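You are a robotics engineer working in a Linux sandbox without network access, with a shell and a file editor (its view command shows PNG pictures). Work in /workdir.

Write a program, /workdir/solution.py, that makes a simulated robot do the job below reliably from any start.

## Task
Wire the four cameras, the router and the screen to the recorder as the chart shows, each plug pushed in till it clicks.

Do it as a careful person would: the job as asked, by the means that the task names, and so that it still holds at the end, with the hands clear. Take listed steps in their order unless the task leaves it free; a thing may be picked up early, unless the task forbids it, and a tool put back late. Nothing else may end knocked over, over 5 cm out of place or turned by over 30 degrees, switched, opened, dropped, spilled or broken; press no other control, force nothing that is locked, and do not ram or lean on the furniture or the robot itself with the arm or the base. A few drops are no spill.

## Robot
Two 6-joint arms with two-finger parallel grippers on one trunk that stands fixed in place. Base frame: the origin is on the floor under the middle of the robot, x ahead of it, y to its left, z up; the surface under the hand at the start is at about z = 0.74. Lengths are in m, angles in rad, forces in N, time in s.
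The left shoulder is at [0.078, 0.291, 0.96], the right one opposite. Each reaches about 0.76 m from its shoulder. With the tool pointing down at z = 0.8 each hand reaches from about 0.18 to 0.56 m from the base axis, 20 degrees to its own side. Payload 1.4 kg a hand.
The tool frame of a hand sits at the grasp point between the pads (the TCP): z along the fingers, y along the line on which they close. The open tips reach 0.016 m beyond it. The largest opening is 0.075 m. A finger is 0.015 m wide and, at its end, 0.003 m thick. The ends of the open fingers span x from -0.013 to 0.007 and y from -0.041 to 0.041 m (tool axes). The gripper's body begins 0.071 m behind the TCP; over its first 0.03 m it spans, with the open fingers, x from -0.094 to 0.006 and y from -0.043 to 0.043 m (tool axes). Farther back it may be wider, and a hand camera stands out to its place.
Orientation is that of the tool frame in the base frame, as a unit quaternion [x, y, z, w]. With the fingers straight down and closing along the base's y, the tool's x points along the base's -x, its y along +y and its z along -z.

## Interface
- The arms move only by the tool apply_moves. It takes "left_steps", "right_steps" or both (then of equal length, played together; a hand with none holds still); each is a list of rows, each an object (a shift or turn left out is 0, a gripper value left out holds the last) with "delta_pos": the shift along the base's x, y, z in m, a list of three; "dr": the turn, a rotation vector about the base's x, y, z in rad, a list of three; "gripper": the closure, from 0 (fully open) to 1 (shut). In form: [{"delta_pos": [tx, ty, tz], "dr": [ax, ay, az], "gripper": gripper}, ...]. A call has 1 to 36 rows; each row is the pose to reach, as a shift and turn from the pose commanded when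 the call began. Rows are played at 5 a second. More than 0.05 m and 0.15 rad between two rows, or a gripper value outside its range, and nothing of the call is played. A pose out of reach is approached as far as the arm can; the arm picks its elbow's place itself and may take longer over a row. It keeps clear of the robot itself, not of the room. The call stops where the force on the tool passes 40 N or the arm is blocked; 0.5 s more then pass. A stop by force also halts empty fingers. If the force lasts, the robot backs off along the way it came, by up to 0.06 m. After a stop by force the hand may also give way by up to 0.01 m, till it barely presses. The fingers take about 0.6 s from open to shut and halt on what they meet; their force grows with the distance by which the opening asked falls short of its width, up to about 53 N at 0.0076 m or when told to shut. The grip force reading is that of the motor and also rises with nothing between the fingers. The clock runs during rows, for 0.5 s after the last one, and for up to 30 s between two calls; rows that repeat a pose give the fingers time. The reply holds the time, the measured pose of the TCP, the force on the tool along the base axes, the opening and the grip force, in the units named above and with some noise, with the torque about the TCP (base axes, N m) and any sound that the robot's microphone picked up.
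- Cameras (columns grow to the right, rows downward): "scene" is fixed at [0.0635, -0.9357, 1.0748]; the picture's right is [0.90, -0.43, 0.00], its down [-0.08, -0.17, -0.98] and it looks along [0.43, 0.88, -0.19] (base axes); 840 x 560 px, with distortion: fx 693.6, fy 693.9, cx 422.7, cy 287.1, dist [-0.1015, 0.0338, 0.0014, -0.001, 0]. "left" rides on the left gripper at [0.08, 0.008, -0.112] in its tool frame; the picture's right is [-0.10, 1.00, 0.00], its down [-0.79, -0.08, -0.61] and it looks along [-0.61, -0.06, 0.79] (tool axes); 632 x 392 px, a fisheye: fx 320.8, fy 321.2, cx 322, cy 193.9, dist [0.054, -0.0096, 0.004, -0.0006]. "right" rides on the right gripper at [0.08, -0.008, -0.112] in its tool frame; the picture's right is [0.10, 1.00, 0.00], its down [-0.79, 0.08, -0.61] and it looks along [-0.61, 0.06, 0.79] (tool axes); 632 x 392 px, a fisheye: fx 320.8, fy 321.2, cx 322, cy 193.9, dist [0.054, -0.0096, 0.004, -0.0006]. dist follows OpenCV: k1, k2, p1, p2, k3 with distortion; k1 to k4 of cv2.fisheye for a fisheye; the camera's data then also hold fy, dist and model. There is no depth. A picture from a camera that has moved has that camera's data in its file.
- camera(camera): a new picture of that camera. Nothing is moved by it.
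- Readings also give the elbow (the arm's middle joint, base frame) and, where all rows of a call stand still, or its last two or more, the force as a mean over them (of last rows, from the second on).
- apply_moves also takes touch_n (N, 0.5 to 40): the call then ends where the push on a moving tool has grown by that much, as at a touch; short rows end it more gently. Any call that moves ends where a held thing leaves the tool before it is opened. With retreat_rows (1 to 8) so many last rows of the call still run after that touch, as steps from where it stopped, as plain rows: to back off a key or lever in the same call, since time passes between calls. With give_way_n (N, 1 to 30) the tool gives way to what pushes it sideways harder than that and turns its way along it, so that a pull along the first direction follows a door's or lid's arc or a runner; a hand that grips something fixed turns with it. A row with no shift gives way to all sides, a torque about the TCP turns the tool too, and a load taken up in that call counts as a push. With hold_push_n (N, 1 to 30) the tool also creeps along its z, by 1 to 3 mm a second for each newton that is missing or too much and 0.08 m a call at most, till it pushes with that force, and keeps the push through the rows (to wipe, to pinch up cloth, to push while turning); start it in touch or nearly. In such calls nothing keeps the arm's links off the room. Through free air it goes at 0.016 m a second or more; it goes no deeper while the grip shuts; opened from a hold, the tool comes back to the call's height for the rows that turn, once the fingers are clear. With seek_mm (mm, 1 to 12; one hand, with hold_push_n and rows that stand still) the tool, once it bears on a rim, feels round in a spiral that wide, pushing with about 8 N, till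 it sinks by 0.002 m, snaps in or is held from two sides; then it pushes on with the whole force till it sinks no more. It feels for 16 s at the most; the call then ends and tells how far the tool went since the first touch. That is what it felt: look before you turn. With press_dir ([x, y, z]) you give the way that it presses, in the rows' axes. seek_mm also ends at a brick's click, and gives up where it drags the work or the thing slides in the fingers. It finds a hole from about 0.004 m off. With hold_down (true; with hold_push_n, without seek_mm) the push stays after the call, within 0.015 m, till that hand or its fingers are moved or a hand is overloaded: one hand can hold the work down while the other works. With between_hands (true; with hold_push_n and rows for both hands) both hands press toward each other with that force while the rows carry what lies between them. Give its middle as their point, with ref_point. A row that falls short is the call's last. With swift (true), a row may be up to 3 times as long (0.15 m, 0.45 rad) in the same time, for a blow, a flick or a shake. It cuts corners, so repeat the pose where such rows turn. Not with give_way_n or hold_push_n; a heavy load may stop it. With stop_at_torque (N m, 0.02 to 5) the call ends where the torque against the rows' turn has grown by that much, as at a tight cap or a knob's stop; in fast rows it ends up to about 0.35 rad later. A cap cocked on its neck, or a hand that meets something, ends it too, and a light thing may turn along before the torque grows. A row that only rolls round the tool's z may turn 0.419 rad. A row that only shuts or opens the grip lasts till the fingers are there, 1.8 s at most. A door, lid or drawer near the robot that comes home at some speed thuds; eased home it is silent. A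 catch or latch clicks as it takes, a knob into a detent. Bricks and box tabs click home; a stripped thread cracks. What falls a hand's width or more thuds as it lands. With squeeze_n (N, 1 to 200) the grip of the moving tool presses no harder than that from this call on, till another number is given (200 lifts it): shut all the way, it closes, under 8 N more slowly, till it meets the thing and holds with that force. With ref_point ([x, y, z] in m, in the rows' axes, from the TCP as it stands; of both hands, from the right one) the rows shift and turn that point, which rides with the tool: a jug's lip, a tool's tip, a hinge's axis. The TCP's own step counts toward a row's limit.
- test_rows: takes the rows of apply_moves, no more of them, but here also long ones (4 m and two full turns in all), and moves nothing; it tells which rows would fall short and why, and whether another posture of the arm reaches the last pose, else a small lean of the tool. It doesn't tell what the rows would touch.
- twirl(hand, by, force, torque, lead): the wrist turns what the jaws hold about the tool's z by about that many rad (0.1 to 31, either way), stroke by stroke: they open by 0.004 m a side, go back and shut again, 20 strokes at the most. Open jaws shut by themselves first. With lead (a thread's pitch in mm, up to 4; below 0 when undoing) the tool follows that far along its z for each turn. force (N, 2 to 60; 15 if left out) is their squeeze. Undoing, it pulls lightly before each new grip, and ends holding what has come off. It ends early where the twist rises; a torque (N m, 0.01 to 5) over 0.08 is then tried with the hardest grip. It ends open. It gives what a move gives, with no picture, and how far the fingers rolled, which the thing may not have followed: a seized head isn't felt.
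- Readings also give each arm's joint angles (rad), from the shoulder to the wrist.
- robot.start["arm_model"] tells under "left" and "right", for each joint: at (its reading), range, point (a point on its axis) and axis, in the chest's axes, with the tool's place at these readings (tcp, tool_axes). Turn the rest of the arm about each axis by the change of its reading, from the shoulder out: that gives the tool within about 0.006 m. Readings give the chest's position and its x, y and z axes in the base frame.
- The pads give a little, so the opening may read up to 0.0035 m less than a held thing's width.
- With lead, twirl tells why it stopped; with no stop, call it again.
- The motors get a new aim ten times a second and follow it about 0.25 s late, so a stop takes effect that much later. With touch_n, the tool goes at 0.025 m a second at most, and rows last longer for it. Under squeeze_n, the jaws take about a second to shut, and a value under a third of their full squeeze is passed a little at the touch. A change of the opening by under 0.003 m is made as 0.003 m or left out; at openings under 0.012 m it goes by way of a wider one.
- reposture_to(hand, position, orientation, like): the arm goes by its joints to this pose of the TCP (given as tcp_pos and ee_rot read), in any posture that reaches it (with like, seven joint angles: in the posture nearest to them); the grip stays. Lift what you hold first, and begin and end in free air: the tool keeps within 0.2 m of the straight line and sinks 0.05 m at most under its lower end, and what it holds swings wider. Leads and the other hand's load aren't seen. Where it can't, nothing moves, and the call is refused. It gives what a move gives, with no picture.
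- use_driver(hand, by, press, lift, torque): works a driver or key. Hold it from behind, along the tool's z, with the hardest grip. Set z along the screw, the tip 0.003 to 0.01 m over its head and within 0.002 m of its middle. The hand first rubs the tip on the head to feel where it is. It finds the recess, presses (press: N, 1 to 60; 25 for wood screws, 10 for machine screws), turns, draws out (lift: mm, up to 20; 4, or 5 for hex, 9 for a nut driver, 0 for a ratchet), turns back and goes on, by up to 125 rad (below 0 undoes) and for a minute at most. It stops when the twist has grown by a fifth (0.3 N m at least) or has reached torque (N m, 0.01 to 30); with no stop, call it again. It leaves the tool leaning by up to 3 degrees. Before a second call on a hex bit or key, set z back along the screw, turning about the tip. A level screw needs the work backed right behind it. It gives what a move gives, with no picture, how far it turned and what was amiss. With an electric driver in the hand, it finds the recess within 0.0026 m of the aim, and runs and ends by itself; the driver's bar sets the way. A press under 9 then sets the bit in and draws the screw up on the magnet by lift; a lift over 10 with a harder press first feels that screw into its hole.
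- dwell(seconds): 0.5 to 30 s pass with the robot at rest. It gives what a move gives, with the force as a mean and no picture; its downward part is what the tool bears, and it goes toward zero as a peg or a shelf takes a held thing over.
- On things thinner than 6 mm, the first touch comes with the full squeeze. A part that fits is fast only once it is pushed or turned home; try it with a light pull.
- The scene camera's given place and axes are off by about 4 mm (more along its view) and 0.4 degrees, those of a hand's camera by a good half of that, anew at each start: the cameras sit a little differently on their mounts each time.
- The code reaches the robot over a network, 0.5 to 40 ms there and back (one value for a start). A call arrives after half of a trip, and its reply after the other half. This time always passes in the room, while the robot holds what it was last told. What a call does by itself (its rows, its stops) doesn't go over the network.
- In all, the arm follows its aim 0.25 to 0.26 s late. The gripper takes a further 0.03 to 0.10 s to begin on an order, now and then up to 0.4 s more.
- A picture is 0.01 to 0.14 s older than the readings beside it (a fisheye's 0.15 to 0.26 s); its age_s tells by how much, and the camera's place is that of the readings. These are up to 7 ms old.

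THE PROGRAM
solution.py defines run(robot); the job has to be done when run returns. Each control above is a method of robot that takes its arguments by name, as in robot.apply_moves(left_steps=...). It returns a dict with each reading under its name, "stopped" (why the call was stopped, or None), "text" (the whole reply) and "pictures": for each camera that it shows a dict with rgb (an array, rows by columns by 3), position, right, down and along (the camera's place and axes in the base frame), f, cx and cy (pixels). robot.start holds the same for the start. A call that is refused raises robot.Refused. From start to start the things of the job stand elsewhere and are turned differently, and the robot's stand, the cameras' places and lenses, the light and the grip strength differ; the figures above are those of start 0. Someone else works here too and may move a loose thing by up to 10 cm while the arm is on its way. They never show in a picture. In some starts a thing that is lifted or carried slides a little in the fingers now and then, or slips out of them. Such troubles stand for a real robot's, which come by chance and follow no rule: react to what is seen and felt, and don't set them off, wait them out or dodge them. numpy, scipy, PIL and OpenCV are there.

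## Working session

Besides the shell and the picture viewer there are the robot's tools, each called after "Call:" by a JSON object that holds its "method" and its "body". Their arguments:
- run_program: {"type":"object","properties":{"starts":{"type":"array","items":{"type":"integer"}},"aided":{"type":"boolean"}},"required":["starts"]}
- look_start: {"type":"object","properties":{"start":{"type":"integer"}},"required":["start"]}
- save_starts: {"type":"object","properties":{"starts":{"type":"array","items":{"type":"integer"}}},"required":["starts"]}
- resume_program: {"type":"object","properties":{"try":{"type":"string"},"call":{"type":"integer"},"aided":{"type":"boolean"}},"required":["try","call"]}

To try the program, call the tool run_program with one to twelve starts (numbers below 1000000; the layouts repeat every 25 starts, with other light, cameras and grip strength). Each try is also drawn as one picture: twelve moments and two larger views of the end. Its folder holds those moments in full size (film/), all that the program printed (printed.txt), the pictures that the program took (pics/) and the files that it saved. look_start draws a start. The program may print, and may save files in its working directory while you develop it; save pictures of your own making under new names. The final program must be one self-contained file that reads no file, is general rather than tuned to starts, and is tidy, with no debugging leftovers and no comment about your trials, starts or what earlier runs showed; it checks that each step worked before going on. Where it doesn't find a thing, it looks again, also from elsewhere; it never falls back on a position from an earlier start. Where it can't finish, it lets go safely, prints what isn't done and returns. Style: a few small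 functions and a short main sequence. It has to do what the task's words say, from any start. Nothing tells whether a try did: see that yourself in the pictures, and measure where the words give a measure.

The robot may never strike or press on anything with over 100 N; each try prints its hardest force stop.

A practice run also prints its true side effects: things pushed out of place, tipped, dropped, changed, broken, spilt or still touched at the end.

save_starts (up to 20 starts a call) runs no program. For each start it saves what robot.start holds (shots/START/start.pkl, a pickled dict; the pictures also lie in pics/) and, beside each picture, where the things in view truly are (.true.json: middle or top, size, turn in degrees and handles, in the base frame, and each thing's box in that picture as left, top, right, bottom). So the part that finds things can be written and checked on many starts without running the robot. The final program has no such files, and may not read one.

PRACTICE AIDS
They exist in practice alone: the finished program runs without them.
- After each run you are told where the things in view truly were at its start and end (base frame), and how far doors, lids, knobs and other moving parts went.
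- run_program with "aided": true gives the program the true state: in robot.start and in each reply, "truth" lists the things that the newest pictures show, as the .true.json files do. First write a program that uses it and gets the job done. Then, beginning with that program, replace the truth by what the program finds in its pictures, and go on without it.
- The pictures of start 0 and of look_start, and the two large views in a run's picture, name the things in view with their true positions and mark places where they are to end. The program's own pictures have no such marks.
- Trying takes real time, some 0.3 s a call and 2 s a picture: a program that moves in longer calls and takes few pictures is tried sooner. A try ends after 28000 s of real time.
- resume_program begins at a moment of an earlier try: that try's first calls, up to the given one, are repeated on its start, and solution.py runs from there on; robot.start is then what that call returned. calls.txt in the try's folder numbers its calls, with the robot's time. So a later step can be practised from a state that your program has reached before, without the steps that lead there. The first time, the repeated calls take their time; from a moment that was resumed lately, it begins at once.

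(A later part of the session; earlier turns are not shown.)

```bash
cd /workdir && sed -n 1,170p src/60_pick.py
```

```text
# ---------------------------------------------------------------- finding a plug

@dataclass
class Job:
    """A socket, the colour of the lead that belongs in it, and how the attempts at it have gone."""
    colour: str
    socket: str
    attempts: int = 0
    tugs: int = 0          # how often its cord has drawn taut
    laid: bool = False     # whether its plug has been laid down to be taken anew
    failed_part: str = ""  # the part, body or cord, that the last attempt gripped in vain
    hand: Arm = None       # the arm that has to take the lead, where it matters

    @property
    def shape(self):
        return shape_of(self.colour)

    @property
    def other_colours(self):
        return set(CHART) - {self.colour}

    def seen_empty(self, view):
        mouth = [(0, SOCKET_Y[self.socket], SOCKET_Z)]
        hidden = self.colour != "black" and sample(likeness(view, self.colour), view.pixels(mouth))[0] > .5
        return not hidden and any(np.allclose(mark, mouth) for mark in view.marks)

    def plug_at(self, depth):
        """The pose of a plug whose nose is this deep in the socket."""
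        return Pose((depth - self.shape.nose - self.shape.half[0], SOCKET_Y[self.socket], SOCKET_Z))

    def whims(self):
        """Numbers that spread more widely with each attempt, to -1 and 1, so that other ways get their turn."""
        chance, spread = np.random.default_rng(self.attempts), np.clip(.25 * (self.attempts - 1), 0, 1)
        while True:
            yield chance.uniform(-spread, spread)


def lead_spots(cell, colours, unseen=0.):
    """The spots of the table on which leads of these colours lie."""
    spots = np.arange(cell.near_limit, -.02, .003) + 1j * np.arange(-.54, .54, .003)[:, None]
    return spots[covered(cell.views, colours, flat(spots, .003), unseen) > .45]


def plug_beyond(cell, job, end, hidden):
    """The sighting of a plug as it would lie if its cord ran straight on from this spot for the hidden length."""
    spots = lead_spots(cell, [job.colour])
    detour = sum(abs(spots - anchor) for anchor in cell.anchors(job.colour))
    heading = np.angle(end - spots[(abs(abs(spots - end) - .025) + .2 * detour).argmin()])
    plug = level(flat(end + (.026 + hidden) * np.exp(1j * heading), LYING_Z), heading)
    return Sighting(plug, 0., cell.views[-1], hidden)


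def cord_end(cell, job):
    """Where the lead's cord runs farthest back over the table, as the sighting of a plug somewhere beyond."""
    spots = lead_spots(cell, [job.colour])
    if not len(spots):
        raise Setback("the lead is not in sight")
    end = spots[(spots * np.exp(1.5j * next(job.whims()))).real.argmin()]
    hidden = sum(excess(CORD_LENGTH - .026, abs(end - anchor)) for anchor in cell.anchors(job.colour))
    return plug_beyond(cell, job, end, min(hidden, .19) if end.real > cell.near_limit + .04 else hidden)


def survey(cell, job):
    """Look over the table, from one place after another, till the loose plugs of the lead are seen."""
    wanted, goal = len(set(CHART[job.colour]) - cell.filled - cell.begun), SOCKET_Y[job.socket]
    likely = cell.last_seen[job.colour]
    spots = sorted(product((-.17, -.24, -.31), (-.32, -.19, -.06, .06, .19, .32)),
                   key=lambda spot: np.hypot(2 * (spot[0] + .06 - likely.real), spot[1] - likely.imag))
    sightings, cell.views = [], []
    for (x, y), whim in zip(spots, job.whims()):
        arm = cell.arms[bool(y + goal / 3 + .1 * (cell.busy.sign if cell.busy else 0) < 0)]
        farther = excess(cell.from_base(.3), x)
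        if cell.look_from(arm, tool_pose((x + farther, y, .14), .4 * whim, max(.3 - 4 * farther, -.2))):
            sightings = distinct(sightings + spot_plugs(cell.views[-1], job.colour))
        if sum(s.quality > .7 for s in sightings) >= wanted or (sightings and len(cell.views) > 3 + job.attempts):
            break
    cell.sightings = sightings[:wanted]
    return cell.sightings


def find_plug(cell, job):
    """Of the lead's loose plugs, the one that was laid ready or else reaches the socket without looping the lead."""
    sightings = survey(cell, job)
    if not sightings and not any(map(job.seen_empty, cell.views)) and job.attempts % 2:
        cell.begun.add(job.socket)
        raise Setback("the plug may be standing in its socket")
    if not sightings:
        return cord_end(cell, job)
    if job.laid:
        return min(sightings, key=lambda s: abs(s.pose.spot - cell.last_seen[job.colour]))
    forward = sum(s.pose.R[:, 0] for s in sightings)
    from_right = sorted(sightings, key=lambda s: np.cross(forward, s.pose.p)[2])
    return from_right[-1] if job.socket == max(CHART[job.colour], key=SOCKET_Y.get) else from_right[0]


# ---------------------------------------------------------------- taking a plug

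PAD = np.array([0, 0, .012])  # the spot between the fingertips that holds a plug's middle
TILTS = (.76, .68, .58, .45, .25, 0, -.3)


@lru_cache(None)
def grip_on(yaw=0., tilt=TILTS[0]):
    """The tool in the frame of the place that it grips."""
    return tool_pose((0, 0, 0), yaw, tilt) * Pose(-PAD)


def can_plug_in(cell, arm, grip, job, margin):
    """Whether this arm, with its tool placed so on the plug, can bring the plug home."""
    along, _, above = grip(PAD)
    if not (abs(along) < .0075 and -.0065 < above < .0045 and .3 < grip.R[0, 2] < .785 and grip.R[1, 1] > 0):
        return False
    home, before = (job.plug_at(depth) * grip for depth in (job.shape.nose, -.05))
    return cell.clearance(home, .026) > margin and min(arm.leeway(home), arm.leeway(arm.aloft(before))) > .1


def nose_is_free(grip):
    """Whether this grip leaves room for the other hand to take the plug's nose."""
    x, _, z = grip.inverse()((.021, 0, .021))  # where the other hand's open fingertip comes
    on_body = np.linalg.norm(grip(PAD)) < .018
    return on_body and x < finger_front(z) - .003 and grip.R[0, 2] > -.12 and grip.R[1, 1] > 0


def reaches_socket(cell, arm, job):
    return can_plug_in(cell, arm, grip_on(), job, 0)


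def arm_for(cell, job):
    """The arm that reaches the socket; of two, the one that is at work."""
    return max(cell.arms, key=lambda arm: (reaches_socket(cell, arm, job), arm is cell.busy))


@dataclass
class Grasp:
    arm: Arm
    opening: float
    yaw: float = 0.
    tilt: float = TILTS[0]
    place: Pose = Pose()  # where the fingers shut, in the plug's frame
    behind: float = 0.    # how far along the cord that is; zero on the plug's body
    direct: bool = False  # whether the plug can go on to its socket without being laid down
    lean: float = 0.      # roll and yaw of the hand against the lying plug, to keep off the devices;
    twist: float = 0.     # the plug comes round to the fingers as they shut

    @property
    def grip(self):
        return grip_on(self.yaw, self.tilt)

    @property
    def part(self):
        return "cord" if self.behind else "body"

    @property
    def trails(self):
        """Whether the plug is too far along the cord to be lifted, so that it can only be dragged."""
        return self.behind > .2

    @property
    def hoist(self):
        """How high the hand has to be for the plug to hang free."""
        return .04 if self.trails else max(.025, .8 * self.behind)

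    def tool(self, plug, above=0., ahead=0.):
        """The tool at the lying plug, or this far back along its way in and forward along the lead."""
        leaning = plug * self.place * level((ahead, 0, 0), self.twist) * Pose(R=turn([self.lean, 0, 0]))
        tool, up = leaning * self.grip, leaning.R[:, 2]
        sunk = max(0, -tool(hand_points(round(self.opening, 3)))[:, 2].min())
        return tool.shifted(*(above + sunk / up[2]) * up)
```

```bash
cd /workdir && cat src/30_model.py; cat hooks.py | head -150; cat tracer.py; cat stub.py
```

```text
# ---------------------------------------------------------------- where an arm truly is

JOINTS = [0, 1, 3, 4, 5, 6]  # the readings that belong to moving joints


class ArmModel:
    """Kinematics of one arm and a running estimate of how the true arm departs from its readings."""

    OFFSET, BENCH, MOUNT, SAG, PLAY = slice(0, 6), slice(6, 12), slice(12, 18), 18, slice(19, 25)
    PLAY_SPREAD = np.array([.003, .002, .003, .004, .004, .004])
    WAIST = Pose((.08, 0, .65))  # where the stand bends under a push
    STAND_EDGE = .151, .854      # x and z of the stand's upper front edge
    # Balls round the hand (middle in the tool frame, radius) that the robot keeps off itself.
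    BALLS = np.array([(.086, 0, -.124, .028), (0, .016, 0, .026), (0, -.016, 0, .026),
                      (-.013, .021, -.056, .04), (-.013, -.021, -.056, .04), (-.07, 0, -.08, .06)])

    def __init__(self, start, side):
        model, picture = start["arm_model"][side], start["pictures"][side]
        chest = np.array(start["chest position"])
        self.rest = np.array(model["at"])[JOINTS]
        self.limits = np.array(model["range"])[JOINTS].T
        self.points = np.array(model["point"])[JOINTS] + chest
        self.axes = unit(np.array(model["axis"])[JOINTS])
        self.rest_tool = Pose(chest + model["tcp"], turn(turn_vector(np.array(model["tool_axes"]).T)))
        camera = np.array([picture[axis] for axis in ("right", "down", "along")]).T
        self.q = np.array(start[side + "_joint angles"])[JOINTS]
        self.given_mount = self.read_tool(self.q).inverse() * Pose(picture["position"], turn(turn_vector(camera)))
        self.sway = Pose()
        self.state = np.zeros(25)
        self.state[self.OFFSET] = 0, .004, .012, 0, 0, 0
        self.state[self.BENCH] = .5, -.05, .74, 0, 0, 0
        self.state[self.SAG] = .04
        spread = np.r_[.008, .008, .012, .06, .03, .06, .1, .15, .006, .003, .003, .04,
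                       [.0015] * 3, [.003] * 3, .02, self.PLAY_SPREAD]
        self.doubt = np.diag(spread ** 2)

    def links(self, q):
        """How each link has moved from rest at these joint angles."""
        moved, result = Pose(), []
        for point, axis, angle in zip(self.points, self.axes, q - self.rest):
            R = turn(axis * angle)
            moved = moved * Pose(point - R @ point, R)
            result.append(moved)
        return result

    def read_tool(self, q):
        """The tool in the base frame, as the robot itself reckons it."""
        return self.links(q)[-1] * self.rest_tool

    def bench(self, state=None):
        return self.sway.nudged((self.state if state is None else state)[self.BENCH])

    def mount(self, state=None):
        return self.given_mount.nudged((self.state if state is None else state)[self.MOUNT])

    def true_angles(self, q, state):
        angles = q + state[self.OFFSET] + state[self.PLAY]
        angles[1] += state[self.SAG] * (.26 * np.sin(q[1]) + .25 * np.sin(q[1] + q[2]) - .35)
        return angles

    def tool(self, q, state=None):
        """The true tool in the bench frame."""
        state = self.state if state is None else state
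        return self.bench(state).inverse() * self.read_tool(self.true_angles(q, state))

    def camera(self, state=None):
        return self.tool(self.q, state) * self.mount(state)

    def solve(self, tool, q=None):
        """Joint readings that put the true tool at this pose, or None."""
        goal = self.bench() * tool
        if q is None:
            out = goal.p - self.points[0]
            bearing = np.arctan2(out[1], out[0])
            q = np.array([bearing, .7, 1.5, .5, 1.57, wrap(bearing - tool_yaw(goal))])
            q[[0, 5]] *= self.axes[0, 2]
        for _ in range(25):
            links = self.links(self.true_angles(q, self.state))
            now = links[-1] * self.rest_tool
            miss = np.r_[goal.p - now.p, cv2.Rodrigues(goal.R @ now.R.T)[0].ravel()]
            if abs(miss).max() < 3e-5:
                return q
            axes = np.array([link.R @ axis for link, axis in zip(links, self.axes)])
            arms = now.p - np.array([link(point) for link, point in zip(links, self.points)])
            J = np.vstack([np.cross(axes, arms).T, axes.T])
            step = np.linalg.solve(J.T @ J + 1e-6 * np.eye(6), J.T @ miss)
            q = q + step * min(1, .4 / abs(step).max())
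        return None

    def body_gap(self, q):
        """How far the hand is from the stand and from its own upper arm, both as read and in truth."""
        links = self.links(q)
        tools = links[-1] * self.rest_tool, self.read_tool(self.true_angles(q, self.state))
        balls = np.array([tool(self.BALLS[:, :3]) for tool in tools])
        upper_arm = links[1](np.linspace(*self.points[1:3], 14))
        to_arm = np.linalg.norm(balls[:, :, None] - upper_arm, axis=3).min(axis=2) - .048
        to_stand = np.linalg.norm(np.maximum(balls[..., ::2] - self.STAND_EDGE, 0), axis=2)
        return (np.minimum(to_arm, to_stand) - self.BALLS[:, 3]).min()

    def leeway(self, q):
        """How far (rad) these angles are from a joint limit, a straight elbow and the robot's body."""
        if q is None:
            return -1.
        return min((q - self.limits[0]).min(), (self.limits[1] - q).min(), q[2] - .45, 10 * self.body_gap(q))

    def moved_to(self, q, lean):
        """Take new readings and the stand's backward lean; what was known of a joint's play fades as it turns."""
        self.sway = self.WAIST * Pose(R=turn([0, lean, 0])) * self.WAIST.inverse()
        keep = np.ones(25)
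        keep[self.PLAY] = .97 * np.exp(-abs(q - self.q) / .1)
        self.q, self.state = q, self.state * keep
        self.doubt = self.doubt * np.outer(keep, keep)
        self.doubt[self.PLAY, self.PLAY] += np.diag(self.PLAY_SPREAD ** 2 * (1 - keep[self.PLAY] ** 2))

    def learn(self, view, first=None):
        """Place the view by the marks in it and improve the estimate; first holds rough matches, if any."""
        expected = self.camera()
        _, H = slopes(lambda state: expected.step_to(self.camera(state)), self.state)
        spread = H @ self.doubt @ H.T
        prior, step = np.linalg.inv(spread), np.zeros(6)
        stages = [(None, None, 2.)] * (first is not None) + [((10, 10), .5, .5), ((2, 2), .25, .15)]
        for reach, grain, noise in stages:
            places, pixels = match_marks(view, reach, grain) if reach else first
            if len(places) < 2:
                view.pose = expected
                return
            step, left = robust_fit(lambda s: (view.pixels(places, expected.nudged(s)) - pixels).ravel() / noise,
                                    step, prior, 6 if reach else 12)
            view.pose = expected.nudged(step)
        marks = places[np.linalg.norm(view.pixels(places) - pixels, axis=1) < .7]
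        if len(marks) < 2 or (len(marks) < 6 and step @ prior @ step > 40):
            view.pose = expected
            return
        gain = self.doubt @ H.T @ prior
        self.doubt = self.doubt - gain @ (spread - left) @ gain.T
        for _ in range(3):
            self.state = self.state + gain @ (step - expected.step_to(self.camera()))
        view.mount, view.marks = self.mount(), marks

    def find_bench(self, view):
        """Search the whole view for the row of devices; tell whether it was found."""
        saved = self.state.copy(), self.doubt.copy()
        trials = []
        for distance in np.arange(.40, .63, .03):
            self.state[self.BENCH.start] = distance
            view.pose = self.camera()
            trials.append((match_marks(view, (220, 50), 1), distance))
        first, self.state[self.BENCH.start] = max(trials, key=lambda trial: len(trial[0][0]))
        self.learn(view, first)
        if len(view.marks) < 8:
            self.state, self.doubt = saved
        return len(view.marks) >= 8


@after(core.Arm,'look')
def _(v,arm):
    LAST[0]=v; os.makedirs('views',exist_ok=True)
    pickle.dump(dict(side=arm.side,pose=(v.pose.p,v.pose.R),mount=(v.mount.p,v.mount.R),opening=v.opening,marks=v.marks,focal=v.focal,centre=v.centre,lens=v.lens,png=cv2.imencode('.png',v.rgb)[1]),open(f'views/{R[0].n+R[0].n0:04d}.pkl','wb'))
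@after(core,'find_devices')
def _(r,cell,arm): log('devices',arm.side,r,arm.model.state[:9]*1000)
@after(core,'spot_plugs')
def _(r,v,col,near=None):
    log('spot',col,'marks',len(v.marks),[f'{s.pose.p*1000} {np.degrees(s.pose.heading):.0f} q{s.quality:.2f}' for s in r]); snap('spot_'+col,v,[(col,s.pose,'%.2f'%s.quality) for s in r])
@after(core,'best_grasp')
def _(g,cell,job,s): log('no grasp') if g is None else log('grasp',g.arm.side[0],f'at {(s.pose.p[:2]*1000).round()} {np.degrees(s.pose.heading):.0f} q{s.quality:.2f}','D' if g.direct else 'IND','%.0f'%(g.place.p[0]*1000),'t%.2f'%np.arcsin(g.grip.R[0,2]),'rev'*int(g.grip.R[1,1]<0),f'l{g.lean} w{g.twist} o{g.opening*1000:.0f}','leeway %.2f room %.3f hazard %.1f'%(g.arm.leeway(g.tool(s.lying)),cell.clearance(g.tool(s.lying),g.opening),hazard(cell,job,s.lying,2*job.shape.half[1],2*job.shape.half[1]+.012)))
FIT=[None]
@after(core,'fit_plug')
def _(r,views,col,*a,**k):
    FIT[0]=r
    if r[0].p[2]>.03: log('seat',col,r[0].p*1000,'%.2f'%r[1],len(views))
    elif len(views)>1: log('refined',show(r[0]),'%.2f'%r[1],'marks',len(views[-1].marks)); snap('hover_'+col,views[-1],[(col,r[0],'%.2f'%r[1])],(r[0].p,(200,130)),2)
from t12 import heldim
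def gs(g): return f"pad {g(PAD)*1000} tilt {np.arcsin(g.R[0,2]):.2f}"
@after(core.Held,'__init__')
def _(r,h,*a): log('shut',h.arm.opening,h.arm.squeeze,gs(h.grip),'tipz %.1f'%(1000*h.arm.tool(hand_points(.016))[:,2].min()))
def hsnap(tag,v,col,P,t):
    cv2.imwrite(f'dbg/{R[0].n+R[0].n0:04d}_{tag}_{col}.jpg',heldim(v,col,P,[f'{R[0].n+R[0].n0} {tag}',t]),[1,92])
@after(core,'see_held')
def _(r,vs,col,E,*a):
    d=E.step_to(r[0]); log('measure %.2f'%r[1],d[:3]*1000,np.degrees(d[3:]),gs((vs[0].mount*r[0]).inverse())); hsnap('held',vs[-1],col,r[0],'%.2f'%r[1])
@after(core.Held,'slip')
def _(r,h,v):
    log('   slip',r@h.in_camera.R*1000,'marks',len(v.marks),'nose',h.arm.tool(h.nose)*1000); hsnap('slip',v,h.job.colour,h.in_camera.shifted(*r),'')
@after(core.Arm,'push')
def _(r,arm,poses,point,f0,f1): log('   push',f1,'nose',arm.tool(point)*1000,'ang',np.degrees(turn_vector(arm.tool.R@poses[-1].R.T)),arm.reply[arm.side+'_ft_force'])
@after(core.Arm,'read')
def _(r,arm,reply): arm.reply=reply
@after(core,'enter')
def _(r,h,o): log('enter',r,o,h.nose_error*1000,h.arm.reply[h.arm.side+'_ft_force'])
@after(core,'press_home')
def _(r,cell,h): log('press',r,h.nose_error*1000)
@after(core,'plug_in')
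def _(r,cell,h): log('PLUGGED' if r else 'FAILED',h.job.socket)
@after(core,'press_again')
def _(r,cell,job): log('REPRESSED',job.socket,job.socket in cell.filled)
@after(core,'lay_down')
def _(r,cell,h,*a): log('laid',show(h.arm.tool*h.grip.inverse()))
@after(core.Arm,'move')
def _(r,arm,*p,**k):
    if not r: log('move failed',arm.side,show(p[-1]))
@after(core.Arm,'follow')
def _(r,arm,angles,*p,**k):
    e=arm.model.q-angles[-1]
    if abs(e).max()>.045: log('   off',(e*1000).round(),arm.reply[arm.side+'_ft_force'],'tcp',arm.tool.p*1000)
@after(core.Held,'move_on')
def _(r,h,l): log('felt %.1f'%(l*1000))
@after(core,'draw_out')
def _(r,h): log('drawn',r,h.nose_error*1000)
@after(core,'check_seats')
def _(r,cell,jobs): log('doubtful',cell.begun,'open',set(SOCKET_Y)-cell.filled-cell.begun)
@after(core,'carry')
def _(r,cell,h,*p):
    if not r: log('carry failed',h.arm.side,show(p[-1]))
@after(core,'way_down')
def _(r,cell,h): log('way down',r[-1].p*1000,'%.0f'%np.degrees(tool_yaw(r[-1])),'room %.0f'%(1000*elbow_room(cell,h.job,np.array(r[-1].spot))))
@after(core.Cell,'travel')
def _(r,cell,arm,*p,**k):
    if not r: log('travel failed',arm.side,show(p[-1]))

@after(core,'meeting_place')
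def _(r,cell,h,H): log('meet',r and show(r),'width %.1f'%(h.arm.opening*1000),gs(h.grip))
@after(core,'hold_nose')
def _(r,H,P,roll):
    log('nose',r,'%.1f'%(H.opening*1000),(P.inverse()*H.tool).p*1000)
    if os.path.exists('/workdir/tmp/more'): snap('xnose',H.picture(),[],(H.tool(PAD),(160,130)),2)
@after(core,'grip_anew')
def _(r,h,P): log('anew %.1f'%(h.arm.opening*1000),(P.inverse()*h.arm.tool)(PAD)*1000)
@after(core,'regrip')
def _(r,cell,h): log('REGRIP',r)
@after(core,'best_swing')
def _(r,cell,j,g): log('swing',j.colour,r and [show(p) for p in r])
@after(core,'let_go')
def _(r,arm): log('let go %.1f'%(arm.opening*1000-12),arm.tool.p*1000)
@after(core,'cord_end')
def _(r,cell,j): log('cord end',j.colour,r.pose.p*1000,'%.0f'%np.degrees(r.pose.heading))
@after(core,'note_leads')
def _(r,cell): log('leads',{k:'%.0f,%.0f'%(v.real*1000,v.imag*1000) for k,v in cell.last_seen.items()})
@after(core,'gather')
def _(r,cell,j): log('GATHERED',j.colour,j.attempts,[f'{(s.pose.p[:2]*1000).round()}' for s in cell.sightings])
@after(core,'dress')
def _(r,cell,c): log('DRESSED',c)
@after(core.Setback,'__init__')
def _(r,s,t): log('setback',t)


def scene(tag):
    os.makedirs('dbg',exist_ok=True); im=R[0].camera(camera='scene')['pictures']['scene']['rgb'][100:480,100:760,::-1].copy()
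    cv2.putText(im,f'{R[0].n+R[0].n0} {tag}',(3,24),0,.9,(0,255,0),2); cv2.imwrite(f'dbg/{R[0].n+R[0].n0:04d}_scene_{tag}.jpg',im,[1,92])
@after(core,'find_middle')
def _(r,cell,j): log('middle',j.hand.side,np.round(r[0]*1000),'%.0f'%np.degrees(r[1]))
@after(core,'open_spot')
def _(r,cell,j): log('open spot',np.round(r*1000),'room %.0f'%(1000*elbow_room(cell,j,np.array(r))))
@after(core,'haul')
def _(r,cell,j,o): log('HAULED',j.hand.side)
@after(core,'carry')
def _(r,cell,h,*p):
    if h.job.hand:
        log('hauling',r,h.arm.tool.p*1000,h.arm.opening,(h.arm.lag*1000).round())
        if p[-1].p[2]>.2: scene('high')
if os.path.exists('/workdir/tmp/quick'):
    def wire(cell):
        CELL[0]=cell; j=Job('red','JETTY'); core.bring_across(cell,j); cell.park(); core.survey(cell,j)
    core.wire=wire
"""Development tracing: wraps functions of core, logs, saves overlays and resume states."""
import sys,os,pickle,time,functools,json
from dev import *
import core
LIMIT=float(open('/workdir/tmp/limit').read()); R=[None]; LAST=[None]; CELL=[None]
def log(*a): print(f'[{R[0].n+R[0].n0:4d} {R[0].t:6.1f}]',*a)
def snap(tag,view,items,box=None,scale=1):
    os.makedirs('dbg',exist_ok=True); im=overlay(view,items,scale,box); cv2.putText(im,f'{R[0].n+R[0].n0} {tag}',(3,14),0,.5,(0,255,0),1)
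    cv2.imwrite(f'dbg/{R[0].n+R[0].n0:04d}_{tag}.jpg',im,[1,92])
def after(owner,name):
    def deco(g):
        f=getattr(owner,name,None)
        if f is None: return
        @functools.wraps(f)
        def w(*a,**k):
            r=f(*a,**k)
            try: g(r,*a,**k)
            except Exception as e: print('trace error',name,repr(e))
            return r
        setattr(owner,name,w)
    return deco
exec(open('/workdir/hooks.py').read())
def save(cell,i):
    cell.views=[]
    for a in cell.arms: a.robot=None; a.reply={k:v for k,v in a.reply.items() if k!='pictures'}
    pickle.dump((cell,i),open(f'state_{R[0].moved+R[0].n0}.pkl','wb'))
    for a in cell.arms: a.robot=R[0]
def main(robot,body=None):
    global LIMIT
    sys.stdout=open('out.txt','w',buffering=1); robot=R[0]=Logged(robot); robot.n0=0; t0=time.time()
    f=core.connect; g=core.check_seats; count=[0]; skip=set()
    core.PATIENCE=LIMIT
    def connect(cell,job):
        if robot.t>LIMIT or job.socket in cell.filled: return True
        CELL[0]=cell; save(cell,count[0]); log('=====',count[0],(job.colour,job.socket),{},'resume at',robot.moved+robot.n0); count[0]+=1; return f(cell,job)
    core.connect=connect
    core.check_seats=lambda cell,jobs: robot.t>LIMIT or g(cell,jobs)
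    if not {'left','right'}<=set(robot.start.get('pictures',{})):
        p=sorted(open('/workdir/tmp/resume').read().split(),key=lambda f:abs(max(a.clock for a in pickle.load(open(f,'rb'))[0].arms)-robot.start['t'])); LIMIT=core.PATIENCE=robot.start['t']+float(open('/workdir/tmp/span').read()); cell,i=pickle.load(open(p[0],'rb')); robot.n0=int(p[0].split('_')[-1][:-4]); count[0]=i
        cell.sightings=[]
        for a in cell.arms: a.robot=robot; a.read(robot.start)
        (body or core.wire)(cell)
    else: core.run(robot)
    log('END real %.0f cpu %.0f'%(time.time()-t0,time.process_time()),'missing',set(SOCKET_Y)-CELL[0].filled if CELL[0] else '?')
import sys; sys.path.insert(0,'/workdir')
import tracer
def run(robot): tracer.main(robot)
```

```bash
cd /workdir && ls runs | tail -8; ls runs/035_start149; cat runs/035_start149/out.txt | cut -c1-220; cat t47.py
```

```text
034_start141
034_start143
034_start145
034_start147
034_start148
034_start149
035_start143
035_start149
calls.pkl
calls.txt
dbg
film
film.png
out.txt
pics
printed.txt
solution.py
views
[  11   23.0] devices left True [ -0.9  -0.1   9.5   7.2   2.6  31.5 447.2 -89.8 738.7]
[  20   38.6] devices right True [ -1.6   9.6   8.2 -20.  -18.5 -82.6 452.2 -90.8 736.2]
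[  20   38.6] spot blue marks 15 []
[  20   38.6] spot blue marks 15 []
[  20   38.6] spot blue marks 12 []
[  20   38.6] spot blue marks 15 ['[-273.6   97.4    6.4] -111 q0.65', '[-236.5   82.3    6.5] -111 q0.57']
[  20   38.6] spot blue marks 17 ['[-235.9   81.7    6.4] -111 q0.81']
[  20   38.6] spot blue marks 10 []
[  20   38.6] spot yellow marks 15 ['[-125.4  -53.9    6.3] 90 q0.81', '[-165.   -54.2    6.4] 90 q0.81']
[  20   38.6] spot yellow marks 15 ['[-124.9  -54.4    6.2] 92 q0.86', '[-164.9  -54.3    6.3] 92 q0.81']
[  20   38.6] spot yellow marks 12 []
[  20   38.6] spot yellow marks 15 ['[-125.3  -53.5    6.2] 90 q0.96', '[-165.5  -53.6    6.4] 90 q0.78']
[  20   38.6] spot yellow marks 17 ['[-165.   -53.8    6.1] 91 q0.95', '[-125.1  -53.9    6.3] 91 q0.85']
[  20   38.6] spot yellow marks 10 []
[  20   38.6] spot green marks 15 ['[-195.9 -123.     6.4] 86 q0.62', '[-235.7 -119.8    6.5] 85 q0.58']
[  20   38.6] spot green marks 15 ['[-195.6 -123.3    6.5] 86 q0.83', '[-235.5 -120.1    6.5] 86 q0.81']
[  20   38.6] spot green marks 12 []
[  20   38.6] spot green marks 15 []
[  20   38.6] spot green marks 17 ['[-195.7 -123.7    6.3] 84 q0.84']
[  20   38.6] spot green marks 10 []
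[  20   38.6] spot red marks 15 []
[  20   38.6] spot red marks 15 ['[-162.7  147.5    6.3] -100 q0.85', '[-125.9  137.7    6.3] -100 q0.84']
[  20   38.6] spot red marks 12 []
[  20   38.6] spot red marks 15 []
[  20   38.6] spot red marks 17 ['[-126.2  137.6    6.4] -99 q0.80', '[-163.   147.1    6.4] -100 q0.79']
[  20   38.6] spot red marks 10 []
[  20   38.6] spot white marks 15 ['[-34.8 133.    6.3] -76 q0.93', '[-66.3 137.2   6.3] -70 q0.86']
[  20   38.6] spot white marks 15 ['[-66.1 138.1   6.4] -71 q0.69']
[  20   38.6] spot white marks 12 ['[-35.2 133.2   6.4] -76 q0.79', '[-66.3 137.5   6.3] -72 q0.77']
[  20   38.6] spot white marks 15 ['[-35.2 133.4   6.5] -81 q0.73']
[  20   38.6] spot white marks 17 ['[-35.1 135.3   6.4] -78 q0.73', '[-65.7 139.4   6.3] -78 q0.71']
[  20   38.6] spot white marks 10 []
[  20   38.6] spot black marks 15 ['[-41.2 -74.7   6.4] 84 q0.87', '[-80.9 -70.5   6.4] 84 q0.81']
[  20   38.6] spot black marks 15 ['[-80.7 -70.6   6.3] 85 q0.84']
[  20   38.6] spot black marks 12 []
[  20   38.6] spot black marks 15 ['[-80.8 -69.9   6.2] 84 q0.91', '[-41.1 -74.4   6.3] 84 q0.90']
[  20   38.6] spot black marks 17 ['[-80.5 -70.3   6.2] 84 q0.91', '[-40.9 -74.5   6.3] 84 q0.85']
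[  20   38.6] spot black marks 10 ['[-80.1 -69.9   6.1] 84 q0.92', '[-40.7 -74.3   6.3] 84 q0.90']
[  20   38.6] leads {'blue': '-255,90', 'yellow': '-145,-54', 'green': '-196,-123', 'red': '-144,142', 'white': '-50,136', 'black': '-80,-71'}
[  22   48.4] spot red marks 10 ['[-126.3  137.3    6.4] -99 q0.96', '[-163.1  146.9    6.4] -99 q0.95']
[  24   50.9] middle left (-86+405j) -103
[  24   50.9] open spot (-150+30j) room 71
[  24   50.9] grasp l at [-263.  582.] 135 q0.00 IND -297 t0.25  l0 w0 o42 leeway 0.50 room 0.026 hazard 13.3
[  26   55.1] spot red marks 3 []
[  26   55.1] grasp l at [-263.  582.] 135 q0.00 IND -262 t-0.25 rev l0 w0 o42 leeway 0.81 room 0.012 hazard 0.0
[  30   66.7] shut 0.0038 53.2 pad [-261.2    0.7    0.6] tilt -0.25 tipz 1.9
[  35   75.3] hauling True [-146.9  495.1  309. ] 0.0034 [  6.  -9. -20.   9.  14.  -2.]
[  36   75.3] carry failed left [-150.   30.   25.] ypr[ 26.   -1.4 169.2]
[  36   75.3] hauling False [-146.9  495.1  309. ] 0.0034 [  6.  -9. -20.   9.  14.  -2.]
[  36   75.3] setback the lead could not be laid where it should
red lead to JETTY: the lead could not be laid where it should
[  37   80.0] move failed left [-146.9  495.1   40. ] ypr[128.1  11.1 144.4]
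[  39   83.0] let go 21.4 [-142.8  496.8   95.3]
[  41   86.4] spot red marks 10 ['[-111.3  474.3    6.4] 118 q0.90']
[  43   88.1] spot red marks 11 ['[-111.1  474.     6.4] 118 q0.86']
[  45   90.3] spot red marks 5 ['[-110.9  475.1    6.4] 120 q0.76']
[  47   92.8] spot red marks 13 ['[-110.6  474.3    6.3] 119 q0.86']
[  49   95.5] spot red marks 6 ['[-110.7  474.7    6.4] 120 q0.76']
[  51   97.7] middle left (-191+342j) 59
[  51   97.7] open spot (-150+30j) room 74
[  51   97.7] grasp l at [-434.  403.] 166 q0.00 IND -346 t-0.25 rev l0 w0 o42 leeway 0.77 room 0.019 hazard 13.3
[  53  101.1] spot red marks 3 []
[  53  101.1] grasp l at [-434.  403.] 166 q0.00 IND -309 t-0.25 rev l0 w0 o42 leeway 0.18 room 0.058 hazard 13.3
[  57  109.3] shut 0.0034 53.0 pad [-307.3   -4.9   -0.7] tilt -0.23 tipz 0.3
[  62  117.5] hauling True [-144.5  247.3  356.4] 0.003 [ -3.  -4. -16.  10. -10.   3.]
[  70  129.4] hauling True [-150.2   32.4   27.8] 0.0034 [ -0.  32. -23.   6. -13.   5.]
[  72  133.3] let go 22.6 [-148.2   29.8   63.7]
[  72  133.3] HAULED left
[  74  136.8] spot red marks 11 ['[-116.   206.1    6.4] 85 q0.84', '[-184.4  232.1    6.4] 78 q0.78']
[  77  142.9] middle right (-215-30j) 75
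[  77  142.9] open spot (-140+130j) room 61
[  77  142.9] grasp r at [ -39. -207.] -45 q0.00 IND -285 t-0.30  l0 w0 o22 leeway 0.16 room 0.152 hazard 0.8
[  77  142.9] travel failed right [-237.9   -3.1   94.5] ypr[112.   14.3 180. ]
[  79  147.5] spot red marks 9 []
[  79  147.5] grasp r at [ -39. -207.] -45 q0.00 IND -262 t-0.30  l0 w0 o42 leeway 0.31 room 0.098 hazard 0.8
[  83  155.7] shut 0.003 53.0 pad [-261.2   -2.6    2.1] tilt -0.29 tipz 3.2
[  88  164.1] hauling True [-144.4 -120.8  311.8] 0.0027 [-21.  -6. -21.  28. -17. -10.]
[  97  177.5] hauling True [-144.8 -120.6   23.2] 0.0027 [ -3.   5.   1. -19.  11.  -8.]
[  99  180.5] let go 21.8 [-137.8 -120.5   61.5]
[  99  180.5] HAULED right
[ 102  186.6] spot red marks 10 ['[-168.3  138.9    6.2] 90 q0.89', '[-109.9  115.9    6.6] 109 q0.86']
not done: no plug is home in 1
not done: no plug is home in 2
not done: no plug is home in 3
not done: no plug is home in 4
not done: no plug is home in GATE
not done: no plug is home in JETTY
not done: no plug is home in MONITOR
not done: no plug is home in NET
not done: no plug is home in PORCH
not done: no plug is home in ROUTER
not done: no plug is home in SCREEN
not done: no plug is home in YARD
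[ 103  190.1] END real 461 cpu 20 missing {'GATE', '4', 'NET', '3', 'JETTY', '2', 'PORCH', 'YARD', '1', 'MONITOR', 'SCREEN', 'ROUTER'}
from dev import *
import glob
for d in sorted(glob.glob('runs/034_*')):
    cell=pickle.load(open(sorted(glob.glob(d+'/state_*'))[0],'rb'))[0]; L,Rr=cell.arms; x=max(-.17,cell.from_base(.3))
    o=[]
    for arm,ys in ((L,(.55,.4,.25,.05)),(Rr,(.1,0,-.1,-.28))):
        for y in ys:
            b=np.angle(complex(x,y)-arm.shoulder)
            o.append('/'.join('%.0f'%(10*min(arm.leeway(dangling(arm,np.complex128(complex(x,y)),z,b+w)) for w in (-1.7,0,1.7))) for z in (.025,.13,.25,.36)))
    print(d[-3:],cell.arms[0].model.bench().p[:2]*1000,' '.join(o))
print(L.model.limits)
```

```bash
cd /workdir && cat src/10_geometry.py | head -70; cat all.sh; cat t46.py; ./all.sh 034; python3 t46.py 034
```

```text
"""Wire four cameras, a router and a screen to a recorder.

Everything is planned in the bench frame: its origin lies on the table under the middle of the
recorder's front, x points into the devices, y to the left and z up.  Each arm learns where it
truly is in that frame from the labels and sockets that its hand camera sees.
"""
from collections import Counter
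from dataclasses import dataclass, replace
from functools import cached_property, lru_cache
from itertools import combinations, pairwise, product

import cv2
import numpy as np
from scipy.ndimage import maximum_filter1d
from scipy.spatial import cKDTree
from scipy.spatial.transform import Rotation

# The chart: the colour of each lead, and the two sockets that it joins.  MONITOR is the screen's own socket.
CHART = {"blue": ("GATE", "1"), "yellow": ("YARD", "2"), "green": ("PORCH", "3"),
         "red": ("JETTY", "4"), "white": ("ROUTER", "NET"), "black": ("MONITOR", "SCREEN")}
# The order of work: the leads that lie under the sockets come before those that would hang over them,
# and green is made fast at one end before yellow is drawn past it.
ORDER = "ROUTER", "NET", "PORCH", "MONITOR", "SCREEN", "2", "YARD", "3", "JETTY", "4", "GATE", "1"

# The row of devices: y of each socket, all at one height in the plane x = 0.
SOCKET_Y = {"YARD": .3650, "GATE": .2899, "ROUTER": .2019, "NET": .1150, "1": .0690, "2": .0230,
            "3": -.0229, "4": -.0689, "SCREEN": -.1149, "MONITOR": -.2077, "JETTY": -.3094, "PORCH": -.3842}
SOCKET_Z = .045
TABLE_EDGE = -.32  # x of the near edge
CORD_LENGTH = .48
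WIDE_OPEN = .075


# ---------------------------------------------------------------- geometry

def turn(vector):
    return cv2.Rodrigues(np.asarray(vector, float))[0]


def turn_vector(matrix):
    return Rotation.from_matrix(matrix).as_rotvec()


def unit(v):
    return v / (np.linalg.norm(v, axis=-1, keepdims=True) + 1e-12)


def wrap(angle):
    return (angle + np.pi) % (2 * np.pi) - np.pi


def excess(value, limit):
    return np.maximum(0, value - limit)


def flat(spots, z):
    """Points at this height, from x and y given as complex numbers."""
    return np.stack([spots.real, spots.imag, np.full(np.shape(spots), z)], axis=-1)


class Pose:
    """A rigid placement: position p and rotation matrix R."""

    def __init__(self, p=(0, 0, 0), R=np.eye(3)):
        self.p, self.R = np.array(p, float), R

    def __mul__(self, other):
        return Pose(self.p + self.R @ other.p, self.R @ other.R)

    def __call__(self, points):
#!/bin/sh
for d in runs/$1_*; do r=$(basename $d); echo "--- $r $(tail -1 $d/out.txt)"; ./sm.sh $r | grep -v -E "^[^|]*\|[^|]* OK( \|)*$" | cut -c1-${2:-420}; done
import re,glob,sys
for d in sorted(d for r in sys.argv[1:] for d in glob.glob(f'runs/{r}_*')):
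    L=open(d+'/out.txt').read().split('\n'); first={}; n={}; cur=None; leads={}
    for l in L:
        if '] leads' in l: leads=eval(l.split('leads ')[1])
        m=re.search(r"===== \d+ \('(\w+)', '(\w+)'",l)
        if m: cur=m.group(2)
        m=re.search(r"grasp . at \[ *(-?\d+)\. +(-?\d+)\.\] (-?\d+)",l)
        if m and cur not in first: first[cur]=f'{m.group(1)},{m.group(2)}'
        if re.search(r'PLUGGED|\] laid|lead to',l): n[cur]=n.get(cur,0)+1
    print(d[5:8],d[-3:],' | '.join(f"{c[0]} {leads.get(c,''):>9}>"+' '.join(f"{first.get(s,'-'):>9}x{n.get(s,0)}" for s in so) for c,so in (('yellow',('YARD',)),('green',('PORCH','3')),('red',('4','JETTY')),('blue',('GATE','1')))))
--- 034_start127 [1010 1612.7] END real 3864 cpu 167 missing set()
[ 415  611.0]  8 ('red', '4')  |l[-130 78] -88 q0.74 IND -62 t0.25 L |l[-178 135] -145 q0.75 IND -62 t0.25 L |l[-216 19] -100 q0.85 D 0 t0.68 OK
[ 562  845.5]  10 ('blue', 'GATE')  |l[-223 63] -97 q0.76 D 0 t0.76 !lead_alone |l[-264 74] -108 q0.75 IND -110 t0.45 !lead_alone |l[-265 71] -109 q0.87 IND -182 t0.25 !lead_alone |l[-264 71] -111 q0.89 IND -98 t0.58 !lead_alone |l[-247 334] 172 q0.00 IND -50 t0.30 rev L |l[-298 105] -112 q0.60 IND -176 t0.25 !lead_alone |l[-297 65] -129 q0.69 IND -98 t0.76 L
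[ 845 1351.1]  12 ('blue', 'GATE')  |l[-502 59] -166 q0.00 IND -378 t0.25 L |[ 919 1471.2] no grasp L |l[-106 273] 45 q0.91 D -4 t0.76 L |l[-50 324] 28 q0.91 D -4 t0.76 OK
--- 034_start133 [ 745 1110.7] END real 3037 cpu 86 missing set()
[ 181  269.5]  4 ('yellow', '2')  |r[-120 -145] 90 q0.76 IND -38 t0.25 L |r[-133 -16] 71 q0.91 D 0 t0.68 OK
[ 235  350.7]  5 ('yellow', 'YARD')  |r[-186 -9] 87 q0.85 IND 0 t0.25 L |l[-132 80] 8 q0.72 D 0 t0.76 R F L |l[-155 337] 29 q0.73 D 0 t0.76 R OK
[ 460  686.3]  8 ('red', '4')  |l[-123 127] -100 q0.67 IND 0 t0.25 !lead_alone |l[-140 134] -97 q0.70 IND -110 t0.25 L |r[-32 124] -33 q0.95 IND -133 t0.25 L |r[-94 85] 43 q0.96 D 0 t0.68 OK
--- 034_start135 [1047 1710.5] END real 5500 cpu 192 missing set()
[ 270  393.7]  5 ('yellow', 'YARD')  |r[-191 57] 90 q0.86 IND 0 t0.25 L |l[-107 105] 24 q0.90 D 0 t0.76 OK
[ 415  603.2]  8 ('red', '4')  |l[-125 159] -77 q0.84 IND -38 t0.25 !is_caught |l[-111 79] -52 q0.69 D 0 t0.68 R !plug_back |l[-121 84] -44 q0.62 IND -105 t0.25 L |l[-178 5] -93 q0.96 D 0 t0.68 OK
[ 551  819.4]  9 ('red', 'JETTY')  |[ 558 833.7] no grasp !plug_down |[ 569 871.1] no grasp !plug_down |[ 580 906.5] no grasp !is_caught |[ 595 952.6] no grasp L |[ 614 1011.7] no grasp L |[ 636 1056.0] no grasp L |r[ -89 -128] 38 q0.63 D 0 t0.76 R OK
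[ 876 1437.3]  14 ('black', 'SCREEN')  | !the_socket |r[-112 -208] 118 q0.72 D 0 t0.58 r- F L |r[-114 -250] 49 q0.76 D 4 t0.68 OK
--- 034_start136 [ 738 1095.2] END real 3530 cpu 79 missing set()
[ 100  157.2]  2 ('black', 'MONITOR')  |r[-46 -80] 80 q0.95 D 0 t0.68 F L |r[-82 19] 53 q0.91 D 0 t0.68 OK
[ 503  740.9]  8 ('red', '4')  |r[-134 10] -86 q0.72 D 0 t0.58 !the_fingers |l[-131 5] -83 q0.78 IND -62 t0.25 !is_caught |r[-87 41] -62 q0.90 D 0 t0.58 OK
[ 619  918.4]  10 ('blue', 'GATE')  |l[-191 130] -96 q0.84 IND -38 t0.25 L |l[-160 243] -60 q0.78 D -4 t0.76 OK
--- 034_start138 [1144 1813.2] END real 6324 cpu 131 missing set()
[ 354  508.4]  7 ('green', '3')  |r[-233 24] 176 q0.67 D -4 t0.45 R R !plug_back |r[-212 14] 129 q0.85 IND -38 t0.25 !lead_alone |r[-211 14] 129 q0.83 D 4 t0.68 !lead_alone |r[-213 12] 127 q0.84 IND -38 t0.25 !lead_alone |r[-216 10] 130 q0.82 D 0 t0.68 !lead_alone |r[-212 13] 127 q0.80 D 4 t0.68 !plug_down |r[-210 10] 127 q0.81 D 0 t0.68 !lead_alone
[ 513  811.6]  8 ('red', '4')  |l[-115 51] -72 q0.78 D 4 t0.76 r- F !plug_back |l[-124 34] -80 q0.73 IND -146 t0.25 L |l[-130 158] -55 q0.83 IND -38 t0.25 L |l[-210 -11] -84 q0.93 D 4 t0.76 OK
[ 622  997.8]  9 ('red', 'JETTY')  |l[-45 127] 1 q0.97 IND -62 t0.25 !plug_back |r[-42 116] 2 q0.62 D 0 t0.76 !is_caught |r[-92 -36] 26 q0.65 IND -50 t0.25 !plug_back |r[-117 -37] 22 q0.62 D -4 t0.76 r- F !is_caught |r[-119 -32] 40 q0.59 IND -38 t0.25 !lead_alone |r[-123 -31] 43 q0.76 D -4 t0.76 r- F L |r[-183 -62] 12 q0.73 D 0 t0.76 R OK
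[ 935 1487.6]  12 ('green', '3')  |r[-111 69] 75 q0.74 IND -37 t0.25 L |r[-118 50] 35 q0.71 D -4 t0.68 !lead_alone |r[-96 51] 18 q0.82 D -9 t0.25 !was_seen |l[-88 51] 9 q0.66 D -4 t0.68 R OK
--- 034_start140 [1499 2130.5] END real 7624 cpu 157 missing {'PORCH', '3'}
[ 299  428.1]  6 ('green', 'PORCH')  !in_sight !in_sight !in_sight !in_sight !in_sight !in_sight !in_sight
[ 565  784.6]  7 ('green', '3')  !in_sight !in_sight !in_sight !in_sight !in_sight !in_sight !in_sight
[ 831 1139.8]  8 ('red', '4')  |l[-135 145] -97 q0.68 IND 0 t0.25 !lead_alone |l[-138 144] -98 q0.70 IND -62 t0.25 !plug_back |l[-127 120] -90 q0.84 IND 0 t0.25 L |r[-223 32] -25 q0.89 D 0 t0.68 OK
[ 950 1334.2]  9 ('red', 'JETTY')  |l[-280 -62] -121 q0.95 IND 0 t0.25 L |r[-275 -18] -80 q0.93 D 0 t0.25 R OK
[1045 1481.4]  10 ('blue', 'GATE')  |l[-146 134] -65 q0.90 D 0 t0.76 !plug_back |l[-151 135] -72 q0.96 IND -62 t0.25 L |l[-236 79] -108 q0.95 D 0 t0.76 OK
[1195 1707.5]  12 ('green', 'PORCH')  !in_sight !in_sight !in_sight !in_sight !in_sight !in_sight !in_sight
[1460 2074.8]  13 ('green', '3')  !in_sight
--- 034_start141 [ 651 1025.0] END real 3120 cpu 98 missing set()
[ 225  336.9]  5 ('yellow', 'YARD')  |r[-36 11] 43 q0.93 IND -98 t0.25 !plug_down |l[-44 31] 34 q0.93 D -9 t0.68 !lead_alone |r[-45 31] 33 q0.70 IND -86 t0.25 L |l[-139 106] 29 q0.90 D 0 t0.76 OK
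[ 390  592.4]  8 ('red', '4')  |l[-172 136] -67 q0.72 IND -38 t0.25 L |r[-127 81] 6 q0.93 D 4 t0.68 OK
[ 458  708.4]  9 ('red', 'JETTY')  |r[-27 -41] -15 q0.77 IND -112 t0.25 !plug_down |r[-286 295] 111 q0.00 IND -227 t0.25 L |r[-83 -80] 37 q0.59 D -4 t0.76 R OK
--- 034_start143 [ 982 1805.5] END real 5071 cpu 361 missing set()
[ 238  348.4]  5 ('yellow', 'YARD')  |r[-195 71] 87 q0.92 IND 4 t0.25 L |l[-185 -7] -77 q0.68 D 0 t0.76 F L |l[-146 50] -120 q0.75 D 0 t0.76 R OK
[ 554  811.9]  9 ('red', 'JETTY')  |l[-19 -83] -52 q0.64 IND -145 t0.25 !plug_down |l[-30 -93] -61 q0.82 IND -165 t0.25 !lead_alone |l[-29 -91] -57 q0.84 IND -162 t0.25 !lead_alone |[ 599 942.3] no grasp !lead_alone |l[-28 -97] -52 q0.61 IND -179 t0.25 !plug_down |l[-28 -93] -64 q0.62 IND -85 t0.25 !is_caught |l[ -26 -103] -63 q0.67 IND -95 t0.25 !is_caught
[ 646 1109.2]  10 ('blue', 'GATE')  |l[-170 153] -35 q0.67 D 0 t0.76 !was_seen |l[-170 153] -35 q0.66 IND -50 t0.25 !plug_back |l[-163 174] -16 q0.68 D -4 t0.76 OK
[ 783 1301.6]  12 ('red', 'JETTY')  |[ 788 1323.8] no grasp !lead_alone |[ 799 1367.4] no grasp !the_plug |l[ -28 -115] -78 q0.64 IND -169 t0.25 !plug_down |l[ -28 -114] -85 q0.72 IND -156 t0.25 !lead_alone |[ 827 1493.0] no grasp !the_plug |[ 832 1530.6] no grasp !lead_alone |r[ -30 -104] -71 q0.82 IND -144 t0.25 L
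--- 034_start145 [ 738 1103.5] END real 3195 cpu 94 missing set()
[ 185  276.8]  4 ('yellow', '2')  |r[-131 -54] 63 q0.64 D -4 t0.68 !lead_alone |r[-130 -48] 58 q0.64 IND -38 t0.25 L |r[-127 24] 67 q0.91 D 4 t0.68 OK
[ 265  395.0]  5 ('yellow', 'YARD')  |r[-61 64] 30 q0.97 IND -62 t0.25 L |l[-78 258] 31 q0.93 D 0 t0.76 OK
[ 401  597.4]  8 ('red', '4')  |r[-147 67] -80 q0.83 D -4 t0.45 !lead_alone |l[-168 63] -91 q0.72 IND -38 t0.25 L |r[-136 154] -23 q0.92 D 0 t0.58 OK
[ 552  819.5]  10 ('blue', 'GATE')  |l[-222 37] -79 q0.72 D -4 t0.76 !plug_back |l[-230 42] -85 q0.87 IND -38 t0.25 L |l[-81 251] -25 q0.95 D 0 t0.76 OK
--- 034_start147 [ 811 1228.0] END real 3879 cpu 92 missing set()
[ 254  383.5]  5 ('yellow', 'YARD')  |r[-249 -14] 118 q0.84 IND 4 t0.25 L |l[-167 102] 29 q0.90 D 0 t0.76 OK
[ 403  596.2]  8 ('red', '4')  |l[-127 154] -70 q0.93 D -4 t0.76 !lead_alone |l[-116 133] -69 q0.76 IND -50 t0.25 L |l[-175 51] -80 q0.93 D 0 t0.76 OK
[ 476  708.6]  9 ('red', 'JETTY')  |l[-174 101] -93 q0.95 IND 0 t0.25 L |r[-217 -99] -70 q0.83 D 0 t0.76 OK
[ 596  879.8]  11 ('blue', '1')  |l[-422 492] 144 q0.00 IND -228 t-0.25 rev L |l[-134 18] -87 q0.78 D -4 t0.68 r- F !plug_back |l[-134 3] -88 q0.81 IND -98 t0.25 !is_caught |l[-115 11] -77 q0.82 D 4 t0.68 R OK
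--- 034_start148 [ 832 1238.5] END real 3562 cpu 85 missing set()
[ 492  703.8]  10 ('blue', 'GATE')  |[ 524 747.0] no grasp !the_plug |[ 561 803.9] no grasp !the_plug |r[-336 -30] 144 q0.00 IND -61 t0.25 L |l[-305 -94] -144 q0.96 D -4 t0.76 OK
[ 683  993.4]  11 ('blue', '1')  |r[-379 -13] 173 q0.00 IND -101 t0.25 L |r[-220 -11] 127 q0.60 D 0 t0.68 R OK
--- 034_start149 [ 937 1459.4] END real 4089 cpu 137 missing set()
[ 227  329.4]  5 ('yellow', 'YARD')  |r[-188 68] 85 q0.88 IND 0 t0.25 L |l[-91 74] 26 q0.90 D 0 t0.76 OK
[ 285  416.4]  6 ('green', 'PORCH')  |r[-196 -124] 85 q0.89 D -4 t0.76 !plug_back |r[-191 -127] 85 q0.85 IND -50 t0.25 L |r[-101 -52] 54 q0.96 D 0 t0.76 OK
[ 393  579.2]  7 ('green', '3')  |r[-278 -104] 127 q0.92 IND -122 t0.25 !is_barred |r[-283 -103] 127 q0.92 IND -145 t-0.25 rev !is_barred |r[-279 -100] 128 q0.89 IND -121 t0.25 L |r[-74 -40] 65 q0.97 D 0 t0.68 OK
[ 498  772.0]  8 ('red', '4')  |l[-133 141] -82 q0.77 IND -62 t0.25 L |l[-150 28] -66 q0.97 D 4 t0.68 R OK
[ 590  917.8]  9 ('red', 'JETTY')  |l[-90 -77] -37 q0.68 IND -38 t0.25 L |r[-53 58] 48 q0.80 D 0 t0.76 !was_seen |r[-54 57] 48 q0.78 D -4 t0.76 !was_seen |r[-53 56] 49 q0.81 D -4 t0.76 R OK
[ 768 1185.3]  11 ('blue', '1')  |l[-415 -8] -144 q0.00 IND -257 t0.45 L |l[-399 28] -126 q0.00 IND -330 t0.45 L |l[-214 238] -127 q0.96 D 0 t0.68 OK
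034 127 y -143,-130>  -139,26x1 | g  -206,-66> -208,-63x1  -239,-77x1 | r   -129,75>  -130,78x3  -185,122x1 | b   -221,60>  -223,63x11  -148,167x1
034 133 y -119,-146>  -186,-9x3 | g -207,-104>-214,-116x1  -244,-91x1 | r  -123,125> -123,127x4  -136,135x1 | b   -200,20>  -193,30x1   -235,58x1
034 135 y  -145,-54>  -190,58x2 | g  -199,-40> -199,-39x1  -235,-59x1 | r  -118,155> -125,159x4   -40,-99x7 | b  -193,153> -211,173x1  -226,159x1
034 136 y  -145,-54>  -166,-3x1 | g   -237,34>  -238,37x1  -257,-30x1 | r   -164,32>  -134,11x3  -199,-10x1 | b  -192,138> -191,130x2  -231,174x1
034 138 y  -148,-63>  -164,-6x1 | g  -212,-86>  -237,61x1   -228,27x11 | r   -152,33>  -115,51x4   -45,127x7 | b   -219,96>  -215,80x1  -228,156x1
034 140 y  -145,-55>  -198,28x1 | g -225,-140>        -x14         -x8 | r  -143,145> -134,146x4  -278,-59x2 | b   -236,23> -146,135x3  -267,138x1
034 141 y  -47,-135>   -35,11x4 | g  -164,-47> -174,-63x1  -194,-97x1 | r  -158,139> -158,146x2   -27,-41x3 | b   -213,30>   -214,7x1   -262,14x1
034 143 y  -145,-54>  -194,72x3 | g  -211,-85> -223,-78x1  -251,-77x1 | r  -156,123> -139,136x1   -19,-83x15 | b   -221,62> -170,153x3   -233,72x1
034 145 y  -126,-55>   -62,64x2 | g   -204,-5>  -204,-5x1  -240,-13x1 | r   -130,73>  -147,69x3   -60,-96x1 | b    -250,0>  -224,38x3   -286,61x1
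034 147 y -134,-118> -248,-13x2 | g  -212,-18> -212,-16x1  -220,-84x1 | r  -145,148> -126,154x3  -173,102x2 | b  -245,133> -273,132x1  -422,492x4
034 148 y -146,-137> -156,-22x1 | g  -181,-43> -204,-34x1  -243,-49x1 | r  -152,101> -130,110x1   -196,57x1 | b   -235,70> -336,-30x4  -379,-13x2
034 149 y  -145,-54>  -187,69x2 | g -196,-123>-196,-124x3 -277,-103x4 | r  -144,143> -132,142x2   -90,-76x4 | b   -255,90>  -172,-2x1   -415,-8x3
```

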